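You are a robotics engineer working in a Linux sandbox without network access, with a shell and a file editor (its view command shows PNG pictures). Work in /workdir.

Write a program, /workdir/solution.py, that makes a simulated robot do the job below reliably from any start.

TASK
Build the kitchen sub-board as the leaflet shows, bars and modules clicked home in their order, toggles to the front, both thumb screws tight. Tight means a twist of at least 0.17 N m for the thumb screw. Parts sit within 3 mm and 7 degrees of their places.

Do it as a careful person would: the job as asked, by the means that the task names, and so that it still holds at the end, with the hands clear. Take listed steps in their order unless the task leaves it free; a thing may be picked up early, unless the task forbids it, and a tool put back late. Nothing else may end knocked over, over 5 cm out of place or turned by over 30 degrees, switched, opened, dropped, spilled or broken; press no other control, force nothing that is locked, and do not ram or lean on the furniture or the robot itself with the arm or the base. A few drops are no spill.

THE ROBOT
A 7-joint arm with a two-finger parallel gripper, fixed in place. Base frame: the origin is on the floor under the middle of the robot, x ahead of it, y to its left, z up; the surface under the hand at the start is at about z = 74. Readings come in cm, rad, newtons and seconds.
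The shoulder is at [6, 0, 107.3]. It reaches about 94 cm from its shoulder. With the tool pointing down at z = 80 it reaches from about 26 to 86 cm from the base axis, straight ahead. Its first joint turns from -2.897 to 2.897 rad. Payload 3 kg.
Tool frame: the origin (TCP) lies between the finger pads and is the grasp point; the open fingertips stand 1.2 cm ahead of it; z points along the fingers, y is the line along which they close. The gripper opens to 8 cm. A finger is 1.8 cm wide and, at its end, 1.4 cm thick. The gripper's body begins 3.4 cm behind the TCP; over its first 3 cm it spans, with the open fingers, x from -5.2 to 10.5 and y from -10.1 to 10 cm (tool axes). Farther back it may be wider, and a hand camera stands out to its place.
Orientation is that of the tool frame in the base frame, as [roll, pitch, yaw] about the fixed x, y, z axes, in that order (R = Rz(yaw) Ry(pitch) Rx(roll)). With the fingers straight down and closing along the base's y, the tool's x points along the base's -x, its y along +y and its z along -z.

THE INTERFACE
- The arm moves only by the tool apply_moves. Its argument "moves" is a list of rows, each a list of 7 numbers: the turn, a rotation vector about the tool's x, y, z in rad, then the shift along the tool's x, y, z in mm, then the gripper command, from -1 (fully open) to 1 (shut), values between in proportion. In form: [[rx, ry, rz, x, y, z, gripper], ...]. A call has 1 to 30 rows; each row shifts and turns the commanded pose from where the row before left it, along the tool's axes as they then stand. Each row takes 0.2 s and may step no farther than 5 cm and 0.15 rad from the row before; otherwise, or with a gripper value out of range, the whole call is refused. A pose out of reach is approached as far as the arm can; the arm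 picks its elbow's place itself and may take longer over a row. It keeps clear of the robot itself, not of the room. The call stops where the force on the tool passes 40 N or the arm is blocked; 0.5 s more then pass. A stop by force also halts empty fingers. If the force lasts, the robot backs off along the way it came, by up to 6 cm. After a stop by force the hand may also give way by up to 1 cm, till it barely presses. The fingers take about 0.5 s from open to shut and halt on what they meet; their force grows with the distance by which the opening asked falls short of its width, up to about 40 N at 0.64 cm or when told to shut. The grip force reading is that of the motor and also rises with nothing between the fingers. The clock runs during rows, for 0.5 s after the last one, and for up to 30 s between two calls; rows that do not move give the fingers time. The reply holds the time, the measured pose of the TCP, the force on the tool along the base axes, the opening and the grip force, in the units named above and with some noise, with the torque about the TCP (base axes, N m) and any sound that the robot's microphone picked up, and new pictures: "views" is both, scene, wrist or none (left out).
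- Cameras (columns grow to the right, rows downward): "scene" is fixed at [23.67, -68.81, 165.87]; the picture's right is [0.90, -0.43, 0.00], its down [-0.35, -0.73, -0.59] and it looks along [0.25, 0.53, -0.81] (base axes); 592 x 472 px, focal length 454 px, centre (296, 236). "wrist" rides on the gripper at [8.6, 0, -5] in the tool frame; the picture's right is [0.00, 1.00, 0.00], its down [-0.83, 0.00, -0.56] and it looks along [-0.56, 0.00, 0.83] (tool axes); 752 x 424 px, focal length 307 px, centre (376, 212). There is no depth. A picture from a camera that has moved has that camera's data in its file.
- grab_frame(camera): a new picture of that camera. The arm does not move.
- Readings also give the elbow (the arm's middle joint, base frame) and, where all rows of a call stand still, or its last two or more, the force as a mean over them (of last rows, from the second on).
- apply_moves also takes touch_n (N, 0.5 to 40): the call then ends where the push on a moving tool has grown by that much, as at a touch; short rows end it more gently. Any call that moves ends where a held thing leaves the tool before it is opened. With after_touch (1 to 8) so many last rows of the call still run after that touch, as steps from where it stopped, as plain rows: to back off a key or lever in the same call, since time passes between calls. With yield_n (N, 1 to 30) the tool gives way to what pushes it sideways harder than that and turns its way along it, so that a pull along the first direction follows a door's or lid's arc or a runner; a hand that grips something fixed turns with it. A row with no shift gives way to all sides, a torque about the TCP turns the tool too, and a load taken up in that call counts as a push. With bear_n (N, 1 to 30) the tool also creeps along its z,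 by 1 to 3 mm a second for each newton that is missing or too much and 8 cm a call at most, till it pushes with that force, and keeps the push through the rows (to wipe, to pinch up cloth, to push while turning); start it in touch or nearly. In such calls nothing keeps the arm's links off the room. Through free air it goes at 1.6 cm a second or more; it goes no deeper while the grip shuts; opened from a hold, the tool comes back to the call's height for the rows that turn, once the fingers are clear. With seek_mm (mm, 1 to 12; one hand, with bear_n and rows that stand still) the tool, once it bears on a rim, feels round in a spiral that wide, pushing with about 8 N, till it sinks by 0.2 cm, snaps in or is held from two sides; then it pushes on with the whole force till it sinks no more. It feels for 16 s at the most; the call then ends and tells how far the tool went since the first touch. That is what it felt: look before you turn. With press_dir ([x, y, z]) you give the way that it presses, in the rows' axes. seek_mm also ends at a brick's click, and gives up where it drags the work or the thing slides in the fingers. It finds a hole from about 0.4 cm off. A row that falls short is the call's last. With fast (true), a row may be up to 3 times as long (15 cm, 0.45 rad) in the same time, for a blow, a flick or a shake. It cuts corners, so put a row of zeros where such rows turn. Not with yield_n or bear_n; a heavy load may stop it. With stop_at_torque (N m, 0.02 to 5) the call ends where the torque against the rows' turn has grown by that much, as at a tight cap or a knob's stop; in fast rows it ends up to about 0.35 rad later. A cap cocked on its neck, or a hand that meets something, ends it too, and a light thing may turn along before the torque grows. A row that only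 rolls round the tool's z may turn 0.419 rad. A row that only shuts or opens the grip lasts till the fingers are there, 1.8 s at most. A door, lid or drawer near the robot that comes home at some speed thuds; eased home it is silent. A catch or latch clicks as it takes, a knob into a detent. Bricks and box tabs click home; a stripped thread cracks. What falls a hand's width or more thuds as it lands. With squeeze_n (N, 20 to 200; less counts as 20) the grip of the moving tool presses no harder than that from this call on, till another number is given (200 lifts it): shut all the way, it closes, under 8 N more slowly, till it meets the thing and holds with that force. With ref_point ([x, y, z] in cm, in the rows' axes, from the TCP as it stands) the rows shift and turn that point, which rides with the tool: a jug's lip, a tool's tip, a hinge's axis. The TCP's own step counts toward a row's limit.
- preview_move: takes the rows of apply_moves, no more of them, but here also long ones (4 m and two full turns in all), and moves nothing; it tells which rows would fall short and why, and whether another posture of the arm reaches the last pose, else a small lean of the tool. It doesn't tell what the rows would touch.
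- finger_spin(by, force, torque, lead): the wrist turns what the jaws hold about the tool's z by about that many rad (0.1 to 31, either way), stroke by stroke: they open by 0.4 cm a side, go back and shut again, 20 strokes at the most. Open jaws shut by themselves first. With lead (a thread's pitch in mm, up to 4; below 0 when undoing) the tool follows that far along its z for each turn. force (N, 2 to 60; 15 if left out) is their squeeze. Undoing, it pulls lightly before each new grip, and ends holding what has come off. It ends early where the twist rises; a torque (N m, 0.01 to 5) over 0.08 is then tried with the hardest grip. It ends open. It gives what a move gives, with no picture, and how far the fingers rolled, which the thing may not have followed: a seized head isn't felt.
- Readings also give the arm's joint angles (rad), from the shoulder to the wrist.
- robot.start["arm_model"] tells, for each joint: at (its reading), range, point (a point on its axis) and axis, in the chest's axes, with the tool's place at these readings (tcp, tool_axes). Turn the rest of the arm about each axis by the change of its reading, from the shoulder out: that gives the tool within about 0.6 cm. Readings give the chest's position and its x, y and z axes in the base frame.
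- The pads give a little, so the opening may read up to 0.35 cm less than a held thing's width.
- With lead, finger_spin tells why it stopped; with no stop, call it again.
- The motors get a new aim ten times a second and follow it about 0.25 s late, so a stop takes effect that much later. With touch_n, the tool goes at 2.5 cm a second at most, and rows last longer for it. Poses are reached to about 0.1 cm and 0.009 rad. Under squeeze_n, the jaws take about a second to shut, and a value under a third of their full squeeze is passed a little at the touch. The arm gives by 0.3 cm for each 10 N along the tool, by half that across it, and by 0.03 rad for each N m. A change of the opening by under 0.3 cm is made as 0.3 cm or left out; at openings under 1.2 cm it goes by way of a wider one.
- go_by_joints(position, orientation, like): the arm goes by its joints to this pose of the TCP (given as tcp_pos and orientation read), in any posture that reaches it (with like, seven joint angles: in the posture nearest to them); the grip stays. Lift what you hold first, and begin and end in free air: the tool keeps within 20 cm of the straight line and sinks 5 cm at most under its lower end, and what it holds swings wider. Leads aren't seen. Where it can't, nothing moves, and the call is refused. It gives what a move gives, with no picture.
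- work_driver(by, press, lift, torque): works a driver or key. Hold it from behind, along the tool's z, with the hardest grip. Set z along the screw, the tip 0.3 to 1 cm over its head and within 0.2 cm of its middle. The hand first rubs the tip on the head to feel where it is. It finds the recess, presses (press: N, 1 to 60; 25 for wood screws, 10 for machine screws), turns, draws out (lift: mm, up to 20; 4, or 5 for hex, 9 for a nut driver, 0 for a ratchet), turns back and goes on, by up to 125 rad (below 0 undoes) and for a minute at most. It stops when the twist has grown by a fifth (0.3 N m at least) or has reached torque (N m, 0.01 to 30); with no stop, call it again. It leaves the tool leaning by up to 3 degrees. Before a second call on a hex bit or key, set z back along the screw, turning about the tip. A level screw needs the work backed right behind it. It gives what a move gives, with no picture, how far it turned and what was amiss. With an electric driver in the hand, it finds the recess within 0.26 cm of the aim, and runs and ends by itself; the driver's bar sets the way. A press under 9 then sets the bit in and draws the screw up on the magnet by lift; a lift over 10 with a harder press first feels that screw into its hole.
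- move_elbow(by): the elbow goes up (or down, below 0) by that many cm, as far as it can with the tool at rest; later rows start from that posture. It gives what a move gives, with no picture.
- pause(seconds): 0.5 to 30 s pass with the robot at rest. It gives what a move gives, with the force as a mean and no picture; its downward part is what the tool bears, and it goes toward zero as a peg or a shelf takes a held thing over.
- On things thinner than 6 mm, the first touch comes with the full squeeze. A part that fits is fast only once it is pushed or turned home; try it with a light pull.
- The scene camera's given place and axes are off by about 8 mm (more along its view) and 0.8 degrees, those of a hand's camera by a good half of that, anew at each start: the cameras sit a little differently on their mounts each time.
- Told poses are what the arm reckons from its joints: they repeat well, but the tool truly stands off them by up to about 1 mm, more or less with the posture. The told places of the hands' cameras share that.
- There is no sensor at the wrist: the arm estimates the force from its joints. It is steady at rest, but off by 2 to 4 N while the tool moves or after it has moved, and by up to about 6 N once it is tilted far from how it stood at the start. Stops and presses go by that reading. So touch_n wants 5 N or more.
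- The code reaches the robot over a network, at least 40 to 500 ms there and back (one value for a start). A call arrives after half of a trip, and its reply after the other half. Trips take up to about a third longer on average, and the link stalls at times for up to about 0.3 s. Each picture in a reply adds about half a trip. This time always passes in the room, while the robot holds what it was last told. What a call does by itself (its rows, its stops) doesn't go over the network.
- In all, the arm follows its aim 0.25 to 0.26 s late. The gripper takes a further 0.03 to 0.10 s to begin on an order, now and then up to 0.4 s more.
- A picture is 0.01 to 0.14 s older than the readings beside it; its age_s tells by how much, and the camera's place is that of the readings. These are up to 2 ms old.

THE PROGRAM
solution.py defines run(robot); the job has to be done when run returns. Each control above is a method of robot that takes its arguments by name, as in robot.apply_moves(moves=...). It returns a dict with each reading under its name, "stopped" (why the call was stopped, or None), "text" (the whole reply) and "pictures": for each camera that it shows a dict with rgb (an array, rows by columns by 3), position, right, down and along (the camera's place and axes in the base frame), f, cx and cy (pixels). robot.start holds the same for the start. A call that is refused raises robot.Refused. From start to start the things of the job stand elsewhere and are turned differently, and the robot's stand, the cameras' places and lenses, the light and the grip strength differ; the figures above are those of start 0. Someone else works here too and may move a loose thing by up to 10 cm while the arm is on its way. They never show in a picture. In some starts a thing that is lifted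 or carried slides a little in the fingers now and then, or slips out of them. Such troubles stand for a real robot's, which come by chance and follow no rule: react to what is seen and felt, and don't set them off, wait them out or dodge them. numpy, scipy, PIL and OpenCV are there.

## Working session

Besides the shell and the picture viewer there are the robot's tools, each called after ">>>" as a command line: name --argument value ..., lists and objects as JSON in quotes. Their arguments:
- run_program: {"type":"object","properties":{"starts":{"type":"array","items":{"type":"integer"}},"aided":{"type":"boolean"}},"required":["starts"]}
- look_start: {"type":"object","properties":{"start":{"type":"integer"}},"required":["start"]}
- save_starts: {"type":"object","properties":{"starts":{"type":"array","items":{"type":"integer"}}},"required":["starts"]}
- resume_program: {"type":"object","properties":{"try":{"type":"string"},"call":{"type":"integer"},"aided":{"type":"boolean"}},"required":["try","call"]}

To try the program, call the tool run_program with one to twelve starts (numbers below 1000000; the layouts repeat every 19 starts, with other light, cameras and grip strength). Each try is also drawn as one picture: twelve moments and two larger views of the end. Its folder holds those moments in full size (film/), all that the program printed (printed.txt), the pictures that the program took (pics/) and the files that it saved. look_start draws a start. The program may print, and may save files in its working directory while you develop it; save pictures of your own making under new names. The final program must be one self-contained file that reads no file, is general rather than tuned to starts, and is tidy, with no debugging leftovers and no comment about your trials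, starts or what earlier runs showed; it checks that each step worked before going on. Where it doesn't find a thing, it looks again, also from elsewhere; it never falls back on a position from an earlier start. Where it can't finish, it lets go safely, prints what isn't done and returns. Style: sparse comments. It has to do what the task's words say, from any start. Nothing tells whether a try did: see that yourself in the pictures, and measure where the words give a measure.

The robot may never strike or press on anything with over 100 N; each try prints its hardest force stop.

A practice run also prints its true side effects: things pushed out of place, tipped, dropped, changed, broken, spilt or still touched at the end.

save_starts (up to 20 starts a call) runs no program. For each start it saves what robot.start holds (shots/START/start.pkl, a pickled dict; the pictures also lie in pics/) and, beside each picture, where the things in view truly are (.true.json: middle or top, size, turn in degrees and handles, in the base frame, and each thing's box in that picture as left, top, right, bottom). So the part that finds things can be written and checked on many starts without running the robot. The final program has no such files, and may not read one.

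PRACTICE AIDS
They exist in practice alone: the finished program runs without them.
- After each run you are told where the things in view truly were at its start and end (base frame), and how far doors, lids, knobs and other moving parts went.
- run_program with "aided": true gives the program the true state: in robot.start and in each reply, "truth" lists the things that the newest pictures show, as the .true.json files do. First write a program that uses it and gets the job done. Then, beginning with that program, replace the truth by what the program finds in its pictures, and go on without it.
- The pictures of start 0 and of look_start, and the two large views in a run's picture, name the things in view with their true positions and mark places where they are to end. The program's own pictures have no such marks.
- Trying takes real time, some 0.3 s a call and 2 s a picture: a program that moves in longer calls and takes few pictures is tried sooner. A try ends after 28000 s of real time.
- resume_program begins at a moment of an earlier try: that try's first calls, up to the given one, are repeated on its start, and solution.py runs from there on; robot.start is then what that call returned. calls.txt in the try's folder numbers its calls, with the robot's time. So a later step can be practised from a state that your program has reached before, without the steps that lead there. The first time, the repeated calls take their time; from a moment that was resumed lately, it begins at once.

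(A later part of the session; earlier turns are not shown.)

```bash
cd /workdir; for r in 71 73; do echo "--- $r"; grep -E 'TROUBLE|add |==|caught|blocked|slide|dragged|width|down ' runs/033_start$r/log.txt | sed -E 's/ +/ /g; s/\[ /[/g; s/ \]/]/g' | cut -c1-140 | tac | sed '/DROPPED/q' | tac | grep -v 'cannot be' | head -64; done
```

```text
--- 71
999 TROUBLE DROPPED neutral bar [58.38 6.47 87.49] t=2430
1012 add neutral bar 0.71 [52.27 2.16 76.28] [0. 1. -0.02]
1012 slide 0.25 [6.3 1.56 0.] [6.4 0. 0.]
1012 == drag neutral bar [52.27 2.16 76.28] [52.17 2.07 78.19] [-0.01 -6.8 0.]
1018 dragged [-0.03 -2.75 0.07] [0.3 0.7 -0.3] stopped in row 10: the force on the tool passed its limit at 40 N (the readings are from afte
1031 add neutral bar 0.77 [52.55 1.39 76.31] [0. -1. 0.03]
1031 slide 1.30 [-2.94 1.7 -0.] [-2.94 1.7 -0.]
1031 == drag neutral bar [52.55 1.39 76.31] [52.45 1.3 78.21] [1.9 3.29 0.]
1037 dragged [0.4 0.43 0.03] [0.3 0.2 -0.6] stopped in row 5: the force on the tool passed its limit at 40 N (the readings are from after th
1049 add neutral bar 0.77 [52.66 1.55 76.3] [-0. -1. 0.01]
1049 slide 1.30 [1.7 2.94 0.] [1.7 2.94 0.]
1049 == drag neutral bar [52.66 1.55 76.3] [52.87 1.45 78.2] [3.29 -1.9 0.]
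1055 dragged [0.48 -0.27 0.05] [1.1 2.4 -0.5] stopped in row 5: the force on the tool passed its limit at 40 N (the readings are from after 
1067 add neutral bar 0.76 [52.9 1.48 76.29] [-0. -1. 0.01]
1067 slide 7 [-2.94 -1.7 -0.] [-2.94 -1.7 -0.]
1067 == drag neutral bar [52.9 1.48 76.29] [53.41 0.78 78.18] [-1.9 3.29 0.]
1073 dragged [-1.31 2.29 0.08] [2.3 -0.3 0.2] stopped in row 16: the force on the tool passed its limit at 40 N (the readings are from after
1085 add neutral bar 0.81 [52.73 2.35 76.29] [-0. -1. 0.01]
1097 add neutral bar 0.78 [52.76 2.37 76.31] [-0. -1. 0.02]
1109 add neutral bar 0.75 [52.75 2.36 76.3] [0. 1. 0.02]
1121 add neutral bar 0.74 [52.75 2.37 76.32] [0. 1. 0.03]
1121 slide 1.30 [-2.94 1.7 -0.] [-2.94 1.7 -0.]
1121 == drag neutral bar [52.75 2.37 76.32] [52.65 2.28 78.23] [1.9 3.29 0.]
1128 dragged [0.69 1.08 -0.] [1. -0.1 0.8] stopped in row 9: the force on the tool passed its limit at 40 N (the readings are from after the
1140 add neutral bar 0.77 [53.07 2.91 76.32] [-0. -1. 0.01]
1140 slide 1.30 [-1.56 -0.9 -0.] [-1.56 -0.9 -0.]
1140 == drag neutral bar [53.07 2.91 76.32] [52.97 3.12 78.22] [-1.1 1.91 0.]
1146 dragged [-0.95 2. 0.02] [0.4 -3.6 7.9] 
1159 add neutral bar 0.78 [52.96 3.67 76.26] [-0. -1. 0.]
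1159 slide 1.30 [1.56 -0.9 0.] [1.56 -0.9 0.]
1159 == drag neutral bar [52.96 3.67 76.26] [52.86 3.58 78.15] [-1.1 -1.9 0.]
1166 dragged [-0.32 -0.74 0.09] [1.1 -0.3 0.7] stopped in row 9: the force on the tool passed its limit at 40 N (the readings are from after
1179 add neutral bar 0.80 [52.98 3.41 76.31] [-0. -1. 0.02]
1179 slide 0.25 [2.62 -0.93 0.] [-0.5 0.87 -0.]
1179 == drag neutral bar [52.98 3.41 76.31] [52.88 3.31 78.21] [1.21 0.7 0.]
1185 dragged [0.49 0.24 0.01] [0.3 0.9 -0.6] stopped in row 10: the force on the tool passed its limit at 40 N (the readings are from after 
1197 add neutral bar 0.76 [53.27 3.47 76.25] [0. -1. 0.]
1197 slide 1.30 [2.94 1.7 0.] [2.94 1.7 0.]
1197 == drag neutral bar [53.27 3.47 76.25] [53.18 3.68 78.14] [1.9 -3.29 0.]
1205 dragged [0.22 -0.09 0.1] [1.2 0.5 -1.3] stopped in row 3: the force on the tool passed its limit at 40 N (the readings are from after t
1217 add neutral bar 0.69 [53.38 3.4 76.28] [-0.01 -1. -0.01]
1229 add neutral bar 0.76 [53.37 3.4 76.28] [0. 1. -0.]
1241 add neutral bar 0.74 [53.36 3.39 76.31] [-0. -1. 0.]
1254 add neutral bar 0.76 [53.36 3.4 76.27] [0.01 1. -0.]
1266 add neutral bar 0.78 [53.38 3.42 76.26] [0. 1. -0.]
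1279 add neutral bar 0.76 [53.37 3.41 76.3] [-0. -1. 0.]
1291 add neutral bar 0.79 [53.37 3.41 76.27] [-0. -1. -0.]
1303 add neutral bar 0.77 [53.36 3.42 76.3] [0.01 1. 0.01]
--- 73
794 TROUBLE DROPPED neutral bar [45.28 42.13 85.44] t=2072
807 add neutral bar 0.67 [36.13 38.92 76.32] [-0. -1. 0.01]
807 slide 1.30 [-0. 3.4 0.] [-0. 3.4 0.]
807 == drag neutral bar [36.13 38.92 76.32] [36.04 38.83 78.22] [2.68 2.69 0.]
813 dragged [0.09 -0.01 0.05] [1.8 0.4 -1.1] stopped in row 2: the force on the tool passed its limit at 40 N (the readings are from after t
826 add neutral bar 0.75 [36.15 38.96 76.32] [0. -1. 0.]
826 slide 1.30 [3.4 -0. 0.] [3.4 -0. 0.]
826 == drag neutral bar [36.15 38.96 76.32] [36.35 38.87 78.22] [2.69 -2.68 0.]
832 dragged [0.06 0.01 0.02] [0.6 0.6 0.2] stopped in row 2: the force on the tool passed its limit at 40 N (the readings are from after the
845 add neutral bar 0.79 [36.18 38.96 76.29] [-0. -1. 0.]
845 slide 7 [-2.94 -1.7 -0.] [-2.94 -1.7 -0.]
845 == drag neutral bar [36.18 38.96 76.29] [37.89 37.96 78.17] [-3.67 0.98 0.]
851 dragged [-3.41 0.76 0.08] [6.1 -2.9 6.3] 
863 add neutral bar 0.81 [35.73 39.05 76.28] [-0. -1. 0.02]
863 slide 7 [-2.94 1.7 -0.] [-2.94 1.7 -0.]
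863 == drag neutral bar [35.73 39.05 76.28] [35.64 39.25 78.19] [-0.99 3.67 0.]
869 dragged [0.06 0.06 0.08] [1.4 0.7 -0.1] stopped in row 3: the force on the tool passed its limit at 40 N (the readings are from after th
882 add neutral bar 0.80 [35.75 39.08 76.27] [0. -1. 0.02]
894 add neutral bar 0.76 [35.74 39.08 76.27] [-0.01 -1. 0.01]
906 add neutral bar 0.81 [35.74 39.07 76.26] [-0. -1. 0.01]
918 add neutral bar 0.81 [35.73 39.09 76.27] [-0. -1. 0.01]
931 add neutral bar 0.78 [35.74 39.08 76.29] [-0. -1. 0.02]
944 add neutral bar 0.81 [35.75 39.1 76.23] [0. 1. 0.02]
956 add neutral bar 0.81 [35.74 39.08 76.26] [0. 1. 0.01]
969 add neutral bar 0.79 [35.75 39.09 76.24] [-0. -1. 0.02]
984 add neutral bar 0.81 [35.74 39.08 76.23] [0. 1. 0.01]
996 add neutral bar 0.80 [35.75 39.09 76.24] [-0. -1. 0.02]
1009 add neutral bar 0.81 [35.73 39.09 76.25] [0. 1. 0.01]
1022 add neutral bar 0.81 [35.74 39.08 76.28] [0. 1. 0.01]
1035 add neutral bar 0.79 [35.75 39.07 76.25] [-0. -1. 0.01]
```

```bash
cd /workdir; ls dev; wc -l dev/[a-z]_*.py
```

```text
a_geom.py
b_parts.py
ba0.py
c_view.py
cal
case.pkl
core.py
d_find.py
d_free.py
drop.py
ds.py
e_arm.py
ed.py
f1.py
f2.py
f3.py
f4.py
f_plan.py
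final.py
g_job.py
h3.npy
h3b.npy
h_work.py
harness.py
i_main.py
lg.sh
lg2.sh
lint.py
m1.py
m2.py
meas.py
mem.sh
mk.sh
mkhard.py
o1.py
p1.py
p2.py
p3.py
p4.py
plib.py
rn.py
sl.py
st.py
sta.py
sv.py
sv2.py
t1.py
t10.py
t11.py
t12.py
t13.py
t14.py
t15.py
t16.py
t17.py
t18.py
t19.py
t2.py
t20.py
t21.py
t22.py
t23.py
t24.py
t25.py
t26.py
t27.py
t28.py
t29.py
t3.py
t30.py
t31.py
t32.py
t33.py
t34.py
t4.py
t5.py
t6.py
t7.py
t8.py
t9.py
toy.py
vw.py
x1.py
x2.py
x3.py
x4.py
x5.py
x6.py
x7.py
   185 dev/a_geom.py
   182 dev/b_parts.py
   158 dev/c_view.py
   312 dev/d_find.py
   184 dev/d_free.py
   260 dev/e_arm.py
   401 dev/f_plan.py
   269 dev/g_job.py
   440 dev/h_work.py
    12 dev/i_main.py
  2403 total
```

```bash
cd /workdir/dev; cat h_work.py
```

```text
# ---------------------------------------------------------------- the work

TWIST = 0.28
PATIENCE = 30


class Job(Bench):
    def __init__(self, robot):
        super().__init__(robot)
        self.steps = leaflet_steps()
        self.move = self.spot = None
        self.fresh = self.inspected = False
        self.mishaps = Trouble, robot.Refused, ValueError, cv2.error

    # ------------------------------------------------------------ taking and setting down

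    def refit(self, thing, T, views, rise=1e-5):
        others = self.scene(thing)
        T, support = refine(thing.shape, T, views, others, (6, 3, 2, 1.5), (1, 1, rise, 1e-6, 1e-6, 0.3))
        return support * agreement(thing.shape, T, views, others), T

    def relook(self, thing, views):
        """Fits a thing anew where it is thought to be; gives the merit."""
        merit, T = self.refit(thing, thing.T, views)
        if merit < 0.75 * thing.merit:
            starts = [shifted(thing.T, rot(Z * turn) @ X * 0.7) for turn in np.arange(6) * np.pi / 3]
            merit, T = max([(merit, T)] + [self.refit(thing, start, views) for start in starts],
                           key=lambda fit: fit[0] + 0.05 * (fit[1] is T))
        note('  relook %.2f/%.2f' % (merit, thing.merit), 10 * (T - thing.T)[:3, 3], np.degrees(angle_between(T, thing.T)))  # dev
        if merit > max(0.2, 0.55 * thing.merit):
            thing.T = T
        elif not self.fresh or (merit < 0.12 and agreement(*thing.body, views, self.scene(thing), unseen=2) < 2):
            keep('lost', views[-1], [thing.body])  # dev
            self.forget(thing)
            raise Trouble('the %s is not where it was' % thing.kind.name)
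        return merit

    def check_neighbours(self, thing, view):
        for other in self.loose():
            seen = sample(view.clear, view.project(carry(other.T, other.shape.corners))).mean() > 0.6
            if other is not thing and seen and np.linalg.norm(other.middle - thing.middle) < 16 + other.shape.radius:
                if agreement(other.shape, other.T, [view], self.scene(other), unseen=1.0) < 0.3:
                    keep('neighbour', view, [other.body])  # dev
                    self.spot = other.middle
                    raise Trouble('the %s has been moved' % other.kind.name)

    def learn_facing(self, thing):
        """Looks at the two sides of a thing of which only one bears a mark."""
        mark = thing.T[:3, 2 if thing.kind is CARTRIDGE else 1] * (1 if thing.kind is CARTRIDGE else -1)
        outward = heading(thing.middle - self.arm.model.shoulder)
        sides = [heading(-mark), heading(mark)] if abs(mark[2]) < 0.8 else [outward, outward + 1]
        views = []
        for side in sides:
            views += self.glance(thing.middle, side, 0.85 if abs(mark[2]) < 0.8 else 1.2, 21)
            if views:
                self.relook(thing, views)
                thing.T, vote = facing(thing.kind, thing.T, views, self.scene(thing))
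                note('  facing', vote, thing.T[:3, 1:3].T.ravel())  # dev
                keep('facing', views[-1], [thing.body])  # dev
                thing.facing_known = vote > 0.2
                if thing.facing_known:
                    break

    def lower(self, goal, slack=0.3):
        """Goes straight down to a pose, feeling for anything in the way."""
        arm = self.arm
        above = shifted(goal, Z * (arm.T - goal)[2, 3])
        if self.planner.forearm_room(arm.model.solve([goal], [arm.q])[0])[0] < 0:
            raise Trouble('the forearm would not keep clear')
        arm.settle(above, 0.1)
        arm.nudge((goal - above)[:3, 3], step=0.5, touch_n=8)
        if (arm.T - goal)[2, 3] > slack:
            note('  blocked', arm.T[:3, 3] - goal[:3, 3], arm.force, arm.stopped[:60])  # dev
            raise Trouble('something is in the way')

    def rise(self):
        self.arm.follow([self.raised(self.arm.aim)], step=1.5, touch_n=15)

    def take(self, move):
        arm, thing = self.arm, move.thing
        thing.T, self.spot, self.move = move.source, thing.middle, move
        self.planner.failed.append(thing.T @ move.grip)
        arm.asked = 8
        self.travel(self.raised(shifted(thing.T @ move.grip, 3 * Z)))
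        views = [arm.look()]
        first = self.relook(thing, views)
        if not self.fresh:
            self.check_neighbours(thing, views[0])
        arm.asked = move.opening
        arm.follow([self.raised(shifted(thing.T @ move.grip, 3 * Z))])
        self.lower(thing.T @ move.grip)
        views.append(arm.look())
        merit, T = self.refit(thing, thing.T, views, 0.1)
        note('  second %.2f' % merit, 10 * (T - thing.T)[:3, 3], np.degrees(angle_between(T, thing.T)))  # dev
        if merit > 0.45 * first and near(thing.kind, T, thing.T, 0.4, 0.15):
            thing.T = T
        elif first > 0.35 and merit < 0.3 * first:
            self.forget(thing)
            raise Trouble('the %s is not between the fingers' % thing.kind.name)
        keep('grasp', views[-1], [thing.body])  # dev
        grasp = thing.T @ move.grip
        arm.settle(shifted(grasp, Z * max(0, SKIM - table_room(grasp, move.width)[0])), 0.04 if move.rough else 0.08)
        if move.rough:
            arm.jaws(0, squeeze_n=20)
            move.width = arm.width
        arm.jaws(move.width - 0.5, squeeze_n=200)
        off = inv(arm.T) @ thing.T @ move.grip
        note('  width', arm.width, arm.reply['finger_force'], 'off', 10 * off[:3, 3], np.degrees(rotvec(off[:3, :3])))  # dev
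        if abs(arm.width - move.width) < 0.3 and arm.width > 0.25:
            self.held, self.hold = thing, pose(off[:3, 3] * (1, 0, 1), rot(rotvec(off[:3, :3]) * Y)) @ inv(move.grip)
            arm.least = max(arm.width - 0.38, 0.12)
            if arm.nudge(Z * 2, step=1, touch_n=20):
                self.planner.failed.pop()
                return
            note('  caught', arm.force, arm.T[:3, 3] - grasp[:3, 3], arm.stopped)  # dev
        self.held, arm.least = None, 0.0
        arm.jaws(move.opening)
        self.forget(thing)
        raise Trouble('the %s does not come with the fingers' % thing.kind.name)

    def in_hand(self):
        """Measures how the thing sits between the fingers, where it may have slid; gives the picture."""
        arm, thing = self.arm, self.held
        view, others = arm.look(), self.scene(thing)
        spread = (0.15, 0.04, 0.1, 0.02 if thing.kind is COVER else 0.004, 0.08, 0.004)
        down = unit(Z - 3 * arm.T[2, :3] * (1, 0, 1))

        def fit(slide=0.0, turn=0.0):
            start = arm.T @ turned(shifted(self.hold, slide * down), Y * turn, Z * min(slide, 0.8))
            T, support = refine(thing.shape, start, [view], others, (8, 4, 2, 1.5), spread, arm.T)
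            return support * agreement(thing.shape, T, [view], others), T

        merit, T = fit()
        first = merit  # dev
        for enough, least, slides, turns in ((0.5, 0, 4, 1), (0.3, 0.4, 7, 4)):
            if merit < enough:
                starts = itertools.product(0.35 * np.arange(slides), 0.15 * np.arange(-turns, turns + 1))
                slid = max(itertools.starmap(fit, starts), key=lambda f: f[0])
                merit, T = slid if slid[0] > max(least, merit + 0.1) else (merit, T)
        change = inv(arm.T) @ T @ inv(self.hold)
        note('  in hand', first, merit, 10 * change[:3, 3], np.degrees(rotvec(change[:3, :3])))  # dev
        keep('hand', view, [(thing.shape, T), self.case.body, (thing.shape, arm.T @ self.hold)])  # dev
        # A grommet shows too little to better the first measure, unless it has slid.
        if merit > 0.22 and (thing.kind is not GROMMET or np.linalg.norm(change[:3, 3]) > 0.2):
            self.hold = squared(inv(arm.T) @ T)
        return view

    def release(self, opening):
        arm, thing = self.arm, self.held
        thing.T, self.held, arm.least = arm.T @ self.hold, None, 0.0
        arm.jaws(opening)

    def put_down(self):
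        """Sets the held thing on a free spot; False if it has to be looked for there."""
        arm, thing, move, planner = self.arm, self.held, self.move, self.planner
        goal = planner.resting_place(move, self.hold)
        if goal is None:
            raise Trouble('there is no room to set the %s down' % thing.kind.name)
        spots, middle = planner.spots, carry(goal, thing.shape.middle)
        planner.spots = spots[np.linalg.norm(spots[:, :2] - middle[:2], axis=1) > 5]
        self.travel(self.raised(goal @ inv(self.hold)))
        if not move.rough:
            self.in_hand()
        tool = goal @ inv(self.hold)
        floor = shifted(tool, Z * max(-0.3, SKIM - table_room(tool, move.width)[0] - 0.1))
        arm.follow([self.raised(tool)])
        self.lower(shifted(tool, Z * (1.5 if move.rough else 0.8)), 1.0 if move.rough else 2.0)
        if not arm.stopped:
            arm.settle(shifted(tool, Z * (arm.T - tool)[2, 3]), 0.06)
            arm.nudge(Z * (floor - arm.T)[2, 3], step=0.12, touch_n=6)
        note('  down', 10 * (arm.T - tool)[:3, 3], arm.force, bool(arm.stopped), goal[:3, 3], goal[2, :3])  # dev
        sure = (arm.T - tool)[2, 3] < 0.6 and not move.rough and thing.kind is not SCREW
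        self.release(move.width + 1.2)
        planner.spots, thing.T = spots, shifted(goal, Z * (TABLE - thing.shape.lowest(goal)))
        planner.used[thing.kind].append(middle)
        arm.nudge(Z * 3, step=1)
        if not sure:
            self.forget(thing)
            arm.asked = 8
            self.take_stock(middle)

    def drag(self, thing, tool, by):
        """Slides a thing along under the shut fingertips."""
        arm, grip = self.arm, inv(thing.T) @ tool
        note('== drag', thing.kind.name, thing.middle, tool[:3, 3], by)  # dev
        self.planner.failed.append(tool)
        arm.asked = 8
        self.travel(self.raised(tool))
        self.relook(thing, [arm.look()])
        arm.jaws(0)
        self.lower(shifted(thing.T @ grip, Z * 0.8), 0.6)
        if not arm.nudge(-Z * 1.6, step=0.15, touch_n=5):
            arm.bear(7, 20, by)
        note('  dragged', arm.T[:3, 3] - tool[:3, 3], arm.force, arm.stopped)  # dev
        self.rise()
        thing.T, arm.asked = shifted(thing.T, by), 8
        self.forget(thing)
        self.take_stock(thing.middle)

    # ------------------------------------------------------------ fitting

    def check_case(self, view):
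        """Corrects the case's pose by a picture taken right over the place of work."""
        case = next((thing for thing in self.things if thing.fitted and thing.kind is COVER), self.case)
        others = self.scene(case, self.held) + [(self.held.shape, self.arm.T @ self.hold)]
        T, support = refine(case.shape, case.T, [view], others, (3, 2, 1.5), (0.1, 0.1, 0.05, 1e-4, 1e-4, 0.002))
        note('  case', support, 10 * (T - case.T)[:3, 3] @ T[:3, :3])  # dev
        if support > 0.25 and self.held.kind is not COVER:
            self.move_case(T @ inv(case.T))

    def insert(self, step):
        arm, thing, move, fit = self.arm, self.held, self.move, FITS[step.kind]

        def tool(height=0.0, aside=0.0):
            return self.case.T @ shifted(step.place, (aside, 0, height)) @ inv(self.hold)

        def height():
            return (arm.T - tool())[2, 3]

        def measure():
            view, slide = self.in_hand(), self.hold @ move.grip
            room = self.planner.gaps(tool()[None], move.width, move.width, self.planner.obstacles(thing)).min()
            if room < -0.15 or np.linalg.norm(slide[:3, 3]) > 1.2 or angle_between(slide, np.eye(4)) > 0.3:
                raise Trouble('the %s has slid in the fingers' % thing.kind.name)
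            return view

        def where(what):  # dev
            note('  ' + what, 10 * (inv(self.case.T @ step.place) @ arm.T @ self.hold)[:3, 3], 'F', arm.force @ self.case.T[:3, :3], arm.stopped[15:60])  # dev

        self.spot = tool()[:3, 3]
        self.travel(self.raised(tool(0, fit.aside)))
        measure()
        arm.follow([self.raised(tool(0, fit.aside))])
        self.lower(tool(fit.entry + 0.45, fit.aside), 0.8)
        for _ in range(3):
            if arm.stopped:
                arm.nudge(Z * max(0.3, fit.entry + 0.45 - height()), step=0.4)
            self.check_case(measure())
            arm.settle(tool(fit.entry + 0.35))
            where('over')  # dev
            clicks, arm.asked = arm.clicks, 0 if fit.force > 10 else arm.asked
            arm.nudge(-Z * (fit.entry + 0.6), step=0.15, touch_n=min(10, fit.force))
            where('touch')  # dev
            if thing.kind is SCREW and height() < 0.1:
                raise Trouble('the thumb screw does not meet its thread')
            if height() > fit.inside:
                arm.bear(min(fit.force, 15), 2, seek_mm=3)
                where('seek')  # dev
            if height() < fit.inside:
                break
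            arm.nudge(Z * (fit.entry + 0.6 - height()), step=0.4)
        else:
            raise Trouble('the %s does not go in' % thing.kind.name)
        if fit.force > 10:
            arm.bear(fit.force)
            where('press')  # dev
            arm.nudge(Z * GIVE * fit.force)
        step.felt_home = arm.clicks > clicks if fit.clicks else abs(height()) < 0.2
        self.release(move.width + (1.2 if thing.kind is SCREW else RELEASE))
        self.finish(step, thing)

    def finish(self, step, thing):
        """Presses or screws home a thing that sits in its place, and checks it."""
        thing.T = self.case.T @ step.place
        self.spot, step.presses = thing.middle, step.presses + 1
        self.forget(thing)
        if thing.kind is SCREW:
            step.felt_home = self.tighten(thing)
        self.rise()
        if FITS[thing.kind].spot and not step.felt_home:
            step.felt_home = self.press(thing)
        view, others = self.arm.look(), self.scene()
        T, support = refine(thing.shape, thing.T, [view], others, (6, 3, 2, 1.5), SNUG)
        merit = support * agreement(thing.shape, T, [view], others)
        note('  after', merit, 10 * (inv(thing.T) @ T)[:3, 3], 'home', step.felt_home)  # dev
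        keep('after', view, [thing.body, self.case.body])  # dev
        if not step.felt_home or merit < 0.22 or not near(thing.kind, T, thing.T, 0.28, 0.1):
            raise Trouble('the %s is not home' % thing.kind.name)
        self.things.append(thing)
        step.thing, thing.fitted = thing, True

    def upright_pose(self, point, opening, turns):
        """The handiest pose with the fingers down at a point."""
        poses = np.array([pose(point, rot(Z * turn) @ DOWN) for turn in heading(self.case.T[:, 0]) + turns])
        room = self.planner.gaps(poses, opening, opening, self.planner.obstacles()).min(1)
        cost = self.planner.reach_cost(poses) - 5 * np.minimum(room, 0.4)
        return poses[np.argmin(cost + [0.2 * angle_between(T, self.arm.T) for T in poses])]

    def press(self, thing):
        """Pushes a part with the shut fingertips; tells whether it clicked or stands as low as it should."""
        arm, clicks, fit = self.arm, self.arm.clicks, FITS[thing.kind]
        T = self.upright_pose(carry(thing.T, fit.spot) + 1.2 * Z, 0, np.arange(4) * np.pi / 2)
        arm.asked = 0
        self.travel(self.raised(T))
        self.lower(shifted(T, Z * 0.8), 0.6)
        arm.settle(shifted(T, Z * (arm.T - T)[2, 3]), 0.06)
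        arm.nudge(-Z * 1.1, step=0.15, touch_n=8)
        for force in (27, 30) if fit.clicks else (15,):
            if arm.clicks == clicks and (arm.T - T)[2, 3] > -0.25:
                arm.bear(force)
                note('  tip', force, 10 * (inv(T) @ arm.T)[:3, 3] * (1, 1, -1), arm.force)  # dev
        high = (arm.T - T)[2, 3]
        arm.nudge(Z * 1.5, step=0.5)
        self.rise()
        if thing.kind is GROMMET and 0.25 < high < 0.6:
            # Its groove is open on three sides only, so upside down it stands proud.
            flipped = turned(thing.T, np.pi * thing.T[:3, 1], thing.middle)
            self.things.append(Thing(GROMMET, shifted(flipped, Z * high), 0.3))
            raise Trouble('the grommet is upside down')
        return arm.clicks > clicks or -0.18 < high < (0.08 if fit.clicks else 0.18)

    def tighten(self, screw):
        arm = self.arm
        point = carry(screw.T, (0, 0, 3.25))
        if tilts(arm.T[None])[0] > 0.04 or np.linalg.norm(arm.T[:3, 3] - point) > 0.35 or arm.width < 3:
            T = self.upright_pose(point, 3.7, np.arange(8) * np.pi / 4)
            if np.linalg.norm(arm.T[:3, 3] - point) < 3:
                self.rise()
            arm.asked = 3.7
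            self.travel(self.raised(T))
            self.lower(T)
            arm.settle(T, 0.05)
        for _ in range(6):
            rolled = arm.spin(by=31, force=15, torque=TWIST, lead=0.7)
            note('  spin', rolled, 10 * (arm.T[:3, 3] - point), arm.stopped)  # dev
            if 'nothing' in arm.stopped or arm.T[2, 3] < point[2] - 1.2:
                break
            if arm.stopped:
                rolled = arm.spin(by=2, force=40, torque=TWIST)
                note('  check', rolled, arm.stopped)  # dev
                if 'twist' in arm.stopped and rolled < 0.3:
                    return True
        return False

    # ------------------------------------------------------------ the whole job

    def in_case(self, thing):
        return (np.abs(carry(inv(self.case.T), thing.middle)[:2]) < (14.5, 9.3)).all()

    def sits(self, thing, goal, height):
        off = carry(thing.T - goal, thing.shape.middle)
        return np.linalg.norm(off[:2]) < 0.3 and off[2] < height and near(thing.kind, thing.T, goal, 9, 0.3)

    def advance(self, step):
        """Makes one move towards filling a place."""
        kind, goal = step.kind, self.case.T @ step.place
        things = sorted(self.loose(kind), key=lambda thing: (
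            not self.in_case(thing), thing.T[2, 2] < 0.9, np.linalg.norm(thing.middle - goal[:3, 3])))
        for thing in things:
            if step.presses and kind.alike is not None and not thing.facing_known:
                thing.T = min(thing.T, thing.T @ kind.alike, key=lambda T: angle_between(T, goal))
            if step.felt_home and self.sits(thing, goal, 0.22):
                step.thing, thing.T, thing.fitted = thing, goal, True
                return
            if step.presses < 2 and self.sits(thing, goal, FITS[kind].inside + 0.1):
                step.felt_home, self.arm.asked = False, 8
                return self.finish(step, thing)
        step.felt_home, step.presses = False, 0
        strays = [thing for thing in self.loose() if self.in_case(thing) and thing.kind is not kind]
        things = strays or [thing for thing in things if self.in_case(thing)] or things
        if not things:
            step.moves += PATIENCE // 4
            raise Trouble('the %s is not in sight' % kind.name)
        self.spot = things[0].middle
        if not things[0].facing_known:
            self.learn_facing(things[0])
        direct = (self.planner.direct(thing, goal) for thing in things if thing.facing_known and not strays)
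        move = next(filter(None, itertools.chain(direct, map(self.planner.aside, things))), None)
        if move:
            note('==', move.thing.kind.name, 'final' if move.final else 'rough' if move.rough else 'aside', move.grip[:3, 3], move.width, np.degrees(tilts(np.array([move.source @ move.grip]))), move.thing.middle, 't=%.0f' % self.arm.reply['time_s'])  # dev
            self.take(move)
            return self.insert(step) if move.final else self.put_down()
        slide = self.planner.drag(things[0])
        if not slide:
            self.forget(things[0])
            raise Trouble('the %s cannot be taken' % things[0].kind.name)
        return self.drag(things[0], *slide)

    def free_hand(self):
        arm = self.arm
        if self.held and not arm.least:
            self.held.T = arm.T @ self.hold
            self.spot = self.held.middle
            self.forget(self.held)
            self.held = None
        self.rise()
        if self.held:
            self.put_down()

    def prepare(self):
        """Surveys the bench, from other places if the first go fails."""
        for skew in (0, 1, -1):
            try:
                return self.survey(skew)
            except self.mishaps as trouble:
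                note('TROUBLE', traceback.format_exc())  # dev
                self.things.clear()
                self.arm.mount[:] = np.eye(4)
                if skew < 0:
                    raise trouble

    def build(self):
        """Works through the steps. After any trouble it frees the hand and looks how things lie."""
        troubled, self.spot = any(map(self.missing, LOOSE)), self.case.middle
        while not all(step.done for step in self.steps):
            step = next(step for step in self.steps if not step.done)
            step.moves += 1
            try:
                self.fresh = troubled
                if troubled:
                    self.free_hand()
                    self.arm.asked, troubled = 8, False
                    self.take_stock(self.spot)
                if step.kind is COVER and not self.inspected:
                    self.inspected = self.inspect()
                else:
                    self.advance(step)
            except self.mishaps as trouble:
                note('TROUBLE', trouble if isinstance(trouble, Trouble) else traceback.format_exc(), self.arm.T[:3, 3], 't=%.0f' % self.arm.reply['time_s'])  # dev
                troubled = True
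                step.moves += 1
                if step.moves > PATIENCE:
                    raise trouble
                print('Looking again (%s): %s.' % (step.kind.name, trouble))
            if step.moves > PATIENCE and not step.done:
                raise Trouble('the %s could not be brought to its place' % step.kind.name)

    def retire(self):
        """Sets down what it may hold and lifts the hand clear."""
        arm = self.arm
        with contextlib.suppress(*self.mishaps):
            if self.held:
                self.free_hand()
        with contextlib.suppress(*self.mishaps):
            if self.held:
                arm.nudge(Z * (TABLE + 1.5 - arm.T[2, 3]), step=0.4, touch_n=6)
                self.release(arm.width + 1.2)
        arm.follow([self.raised(arm.aim, 20)], touch_n=15)
```

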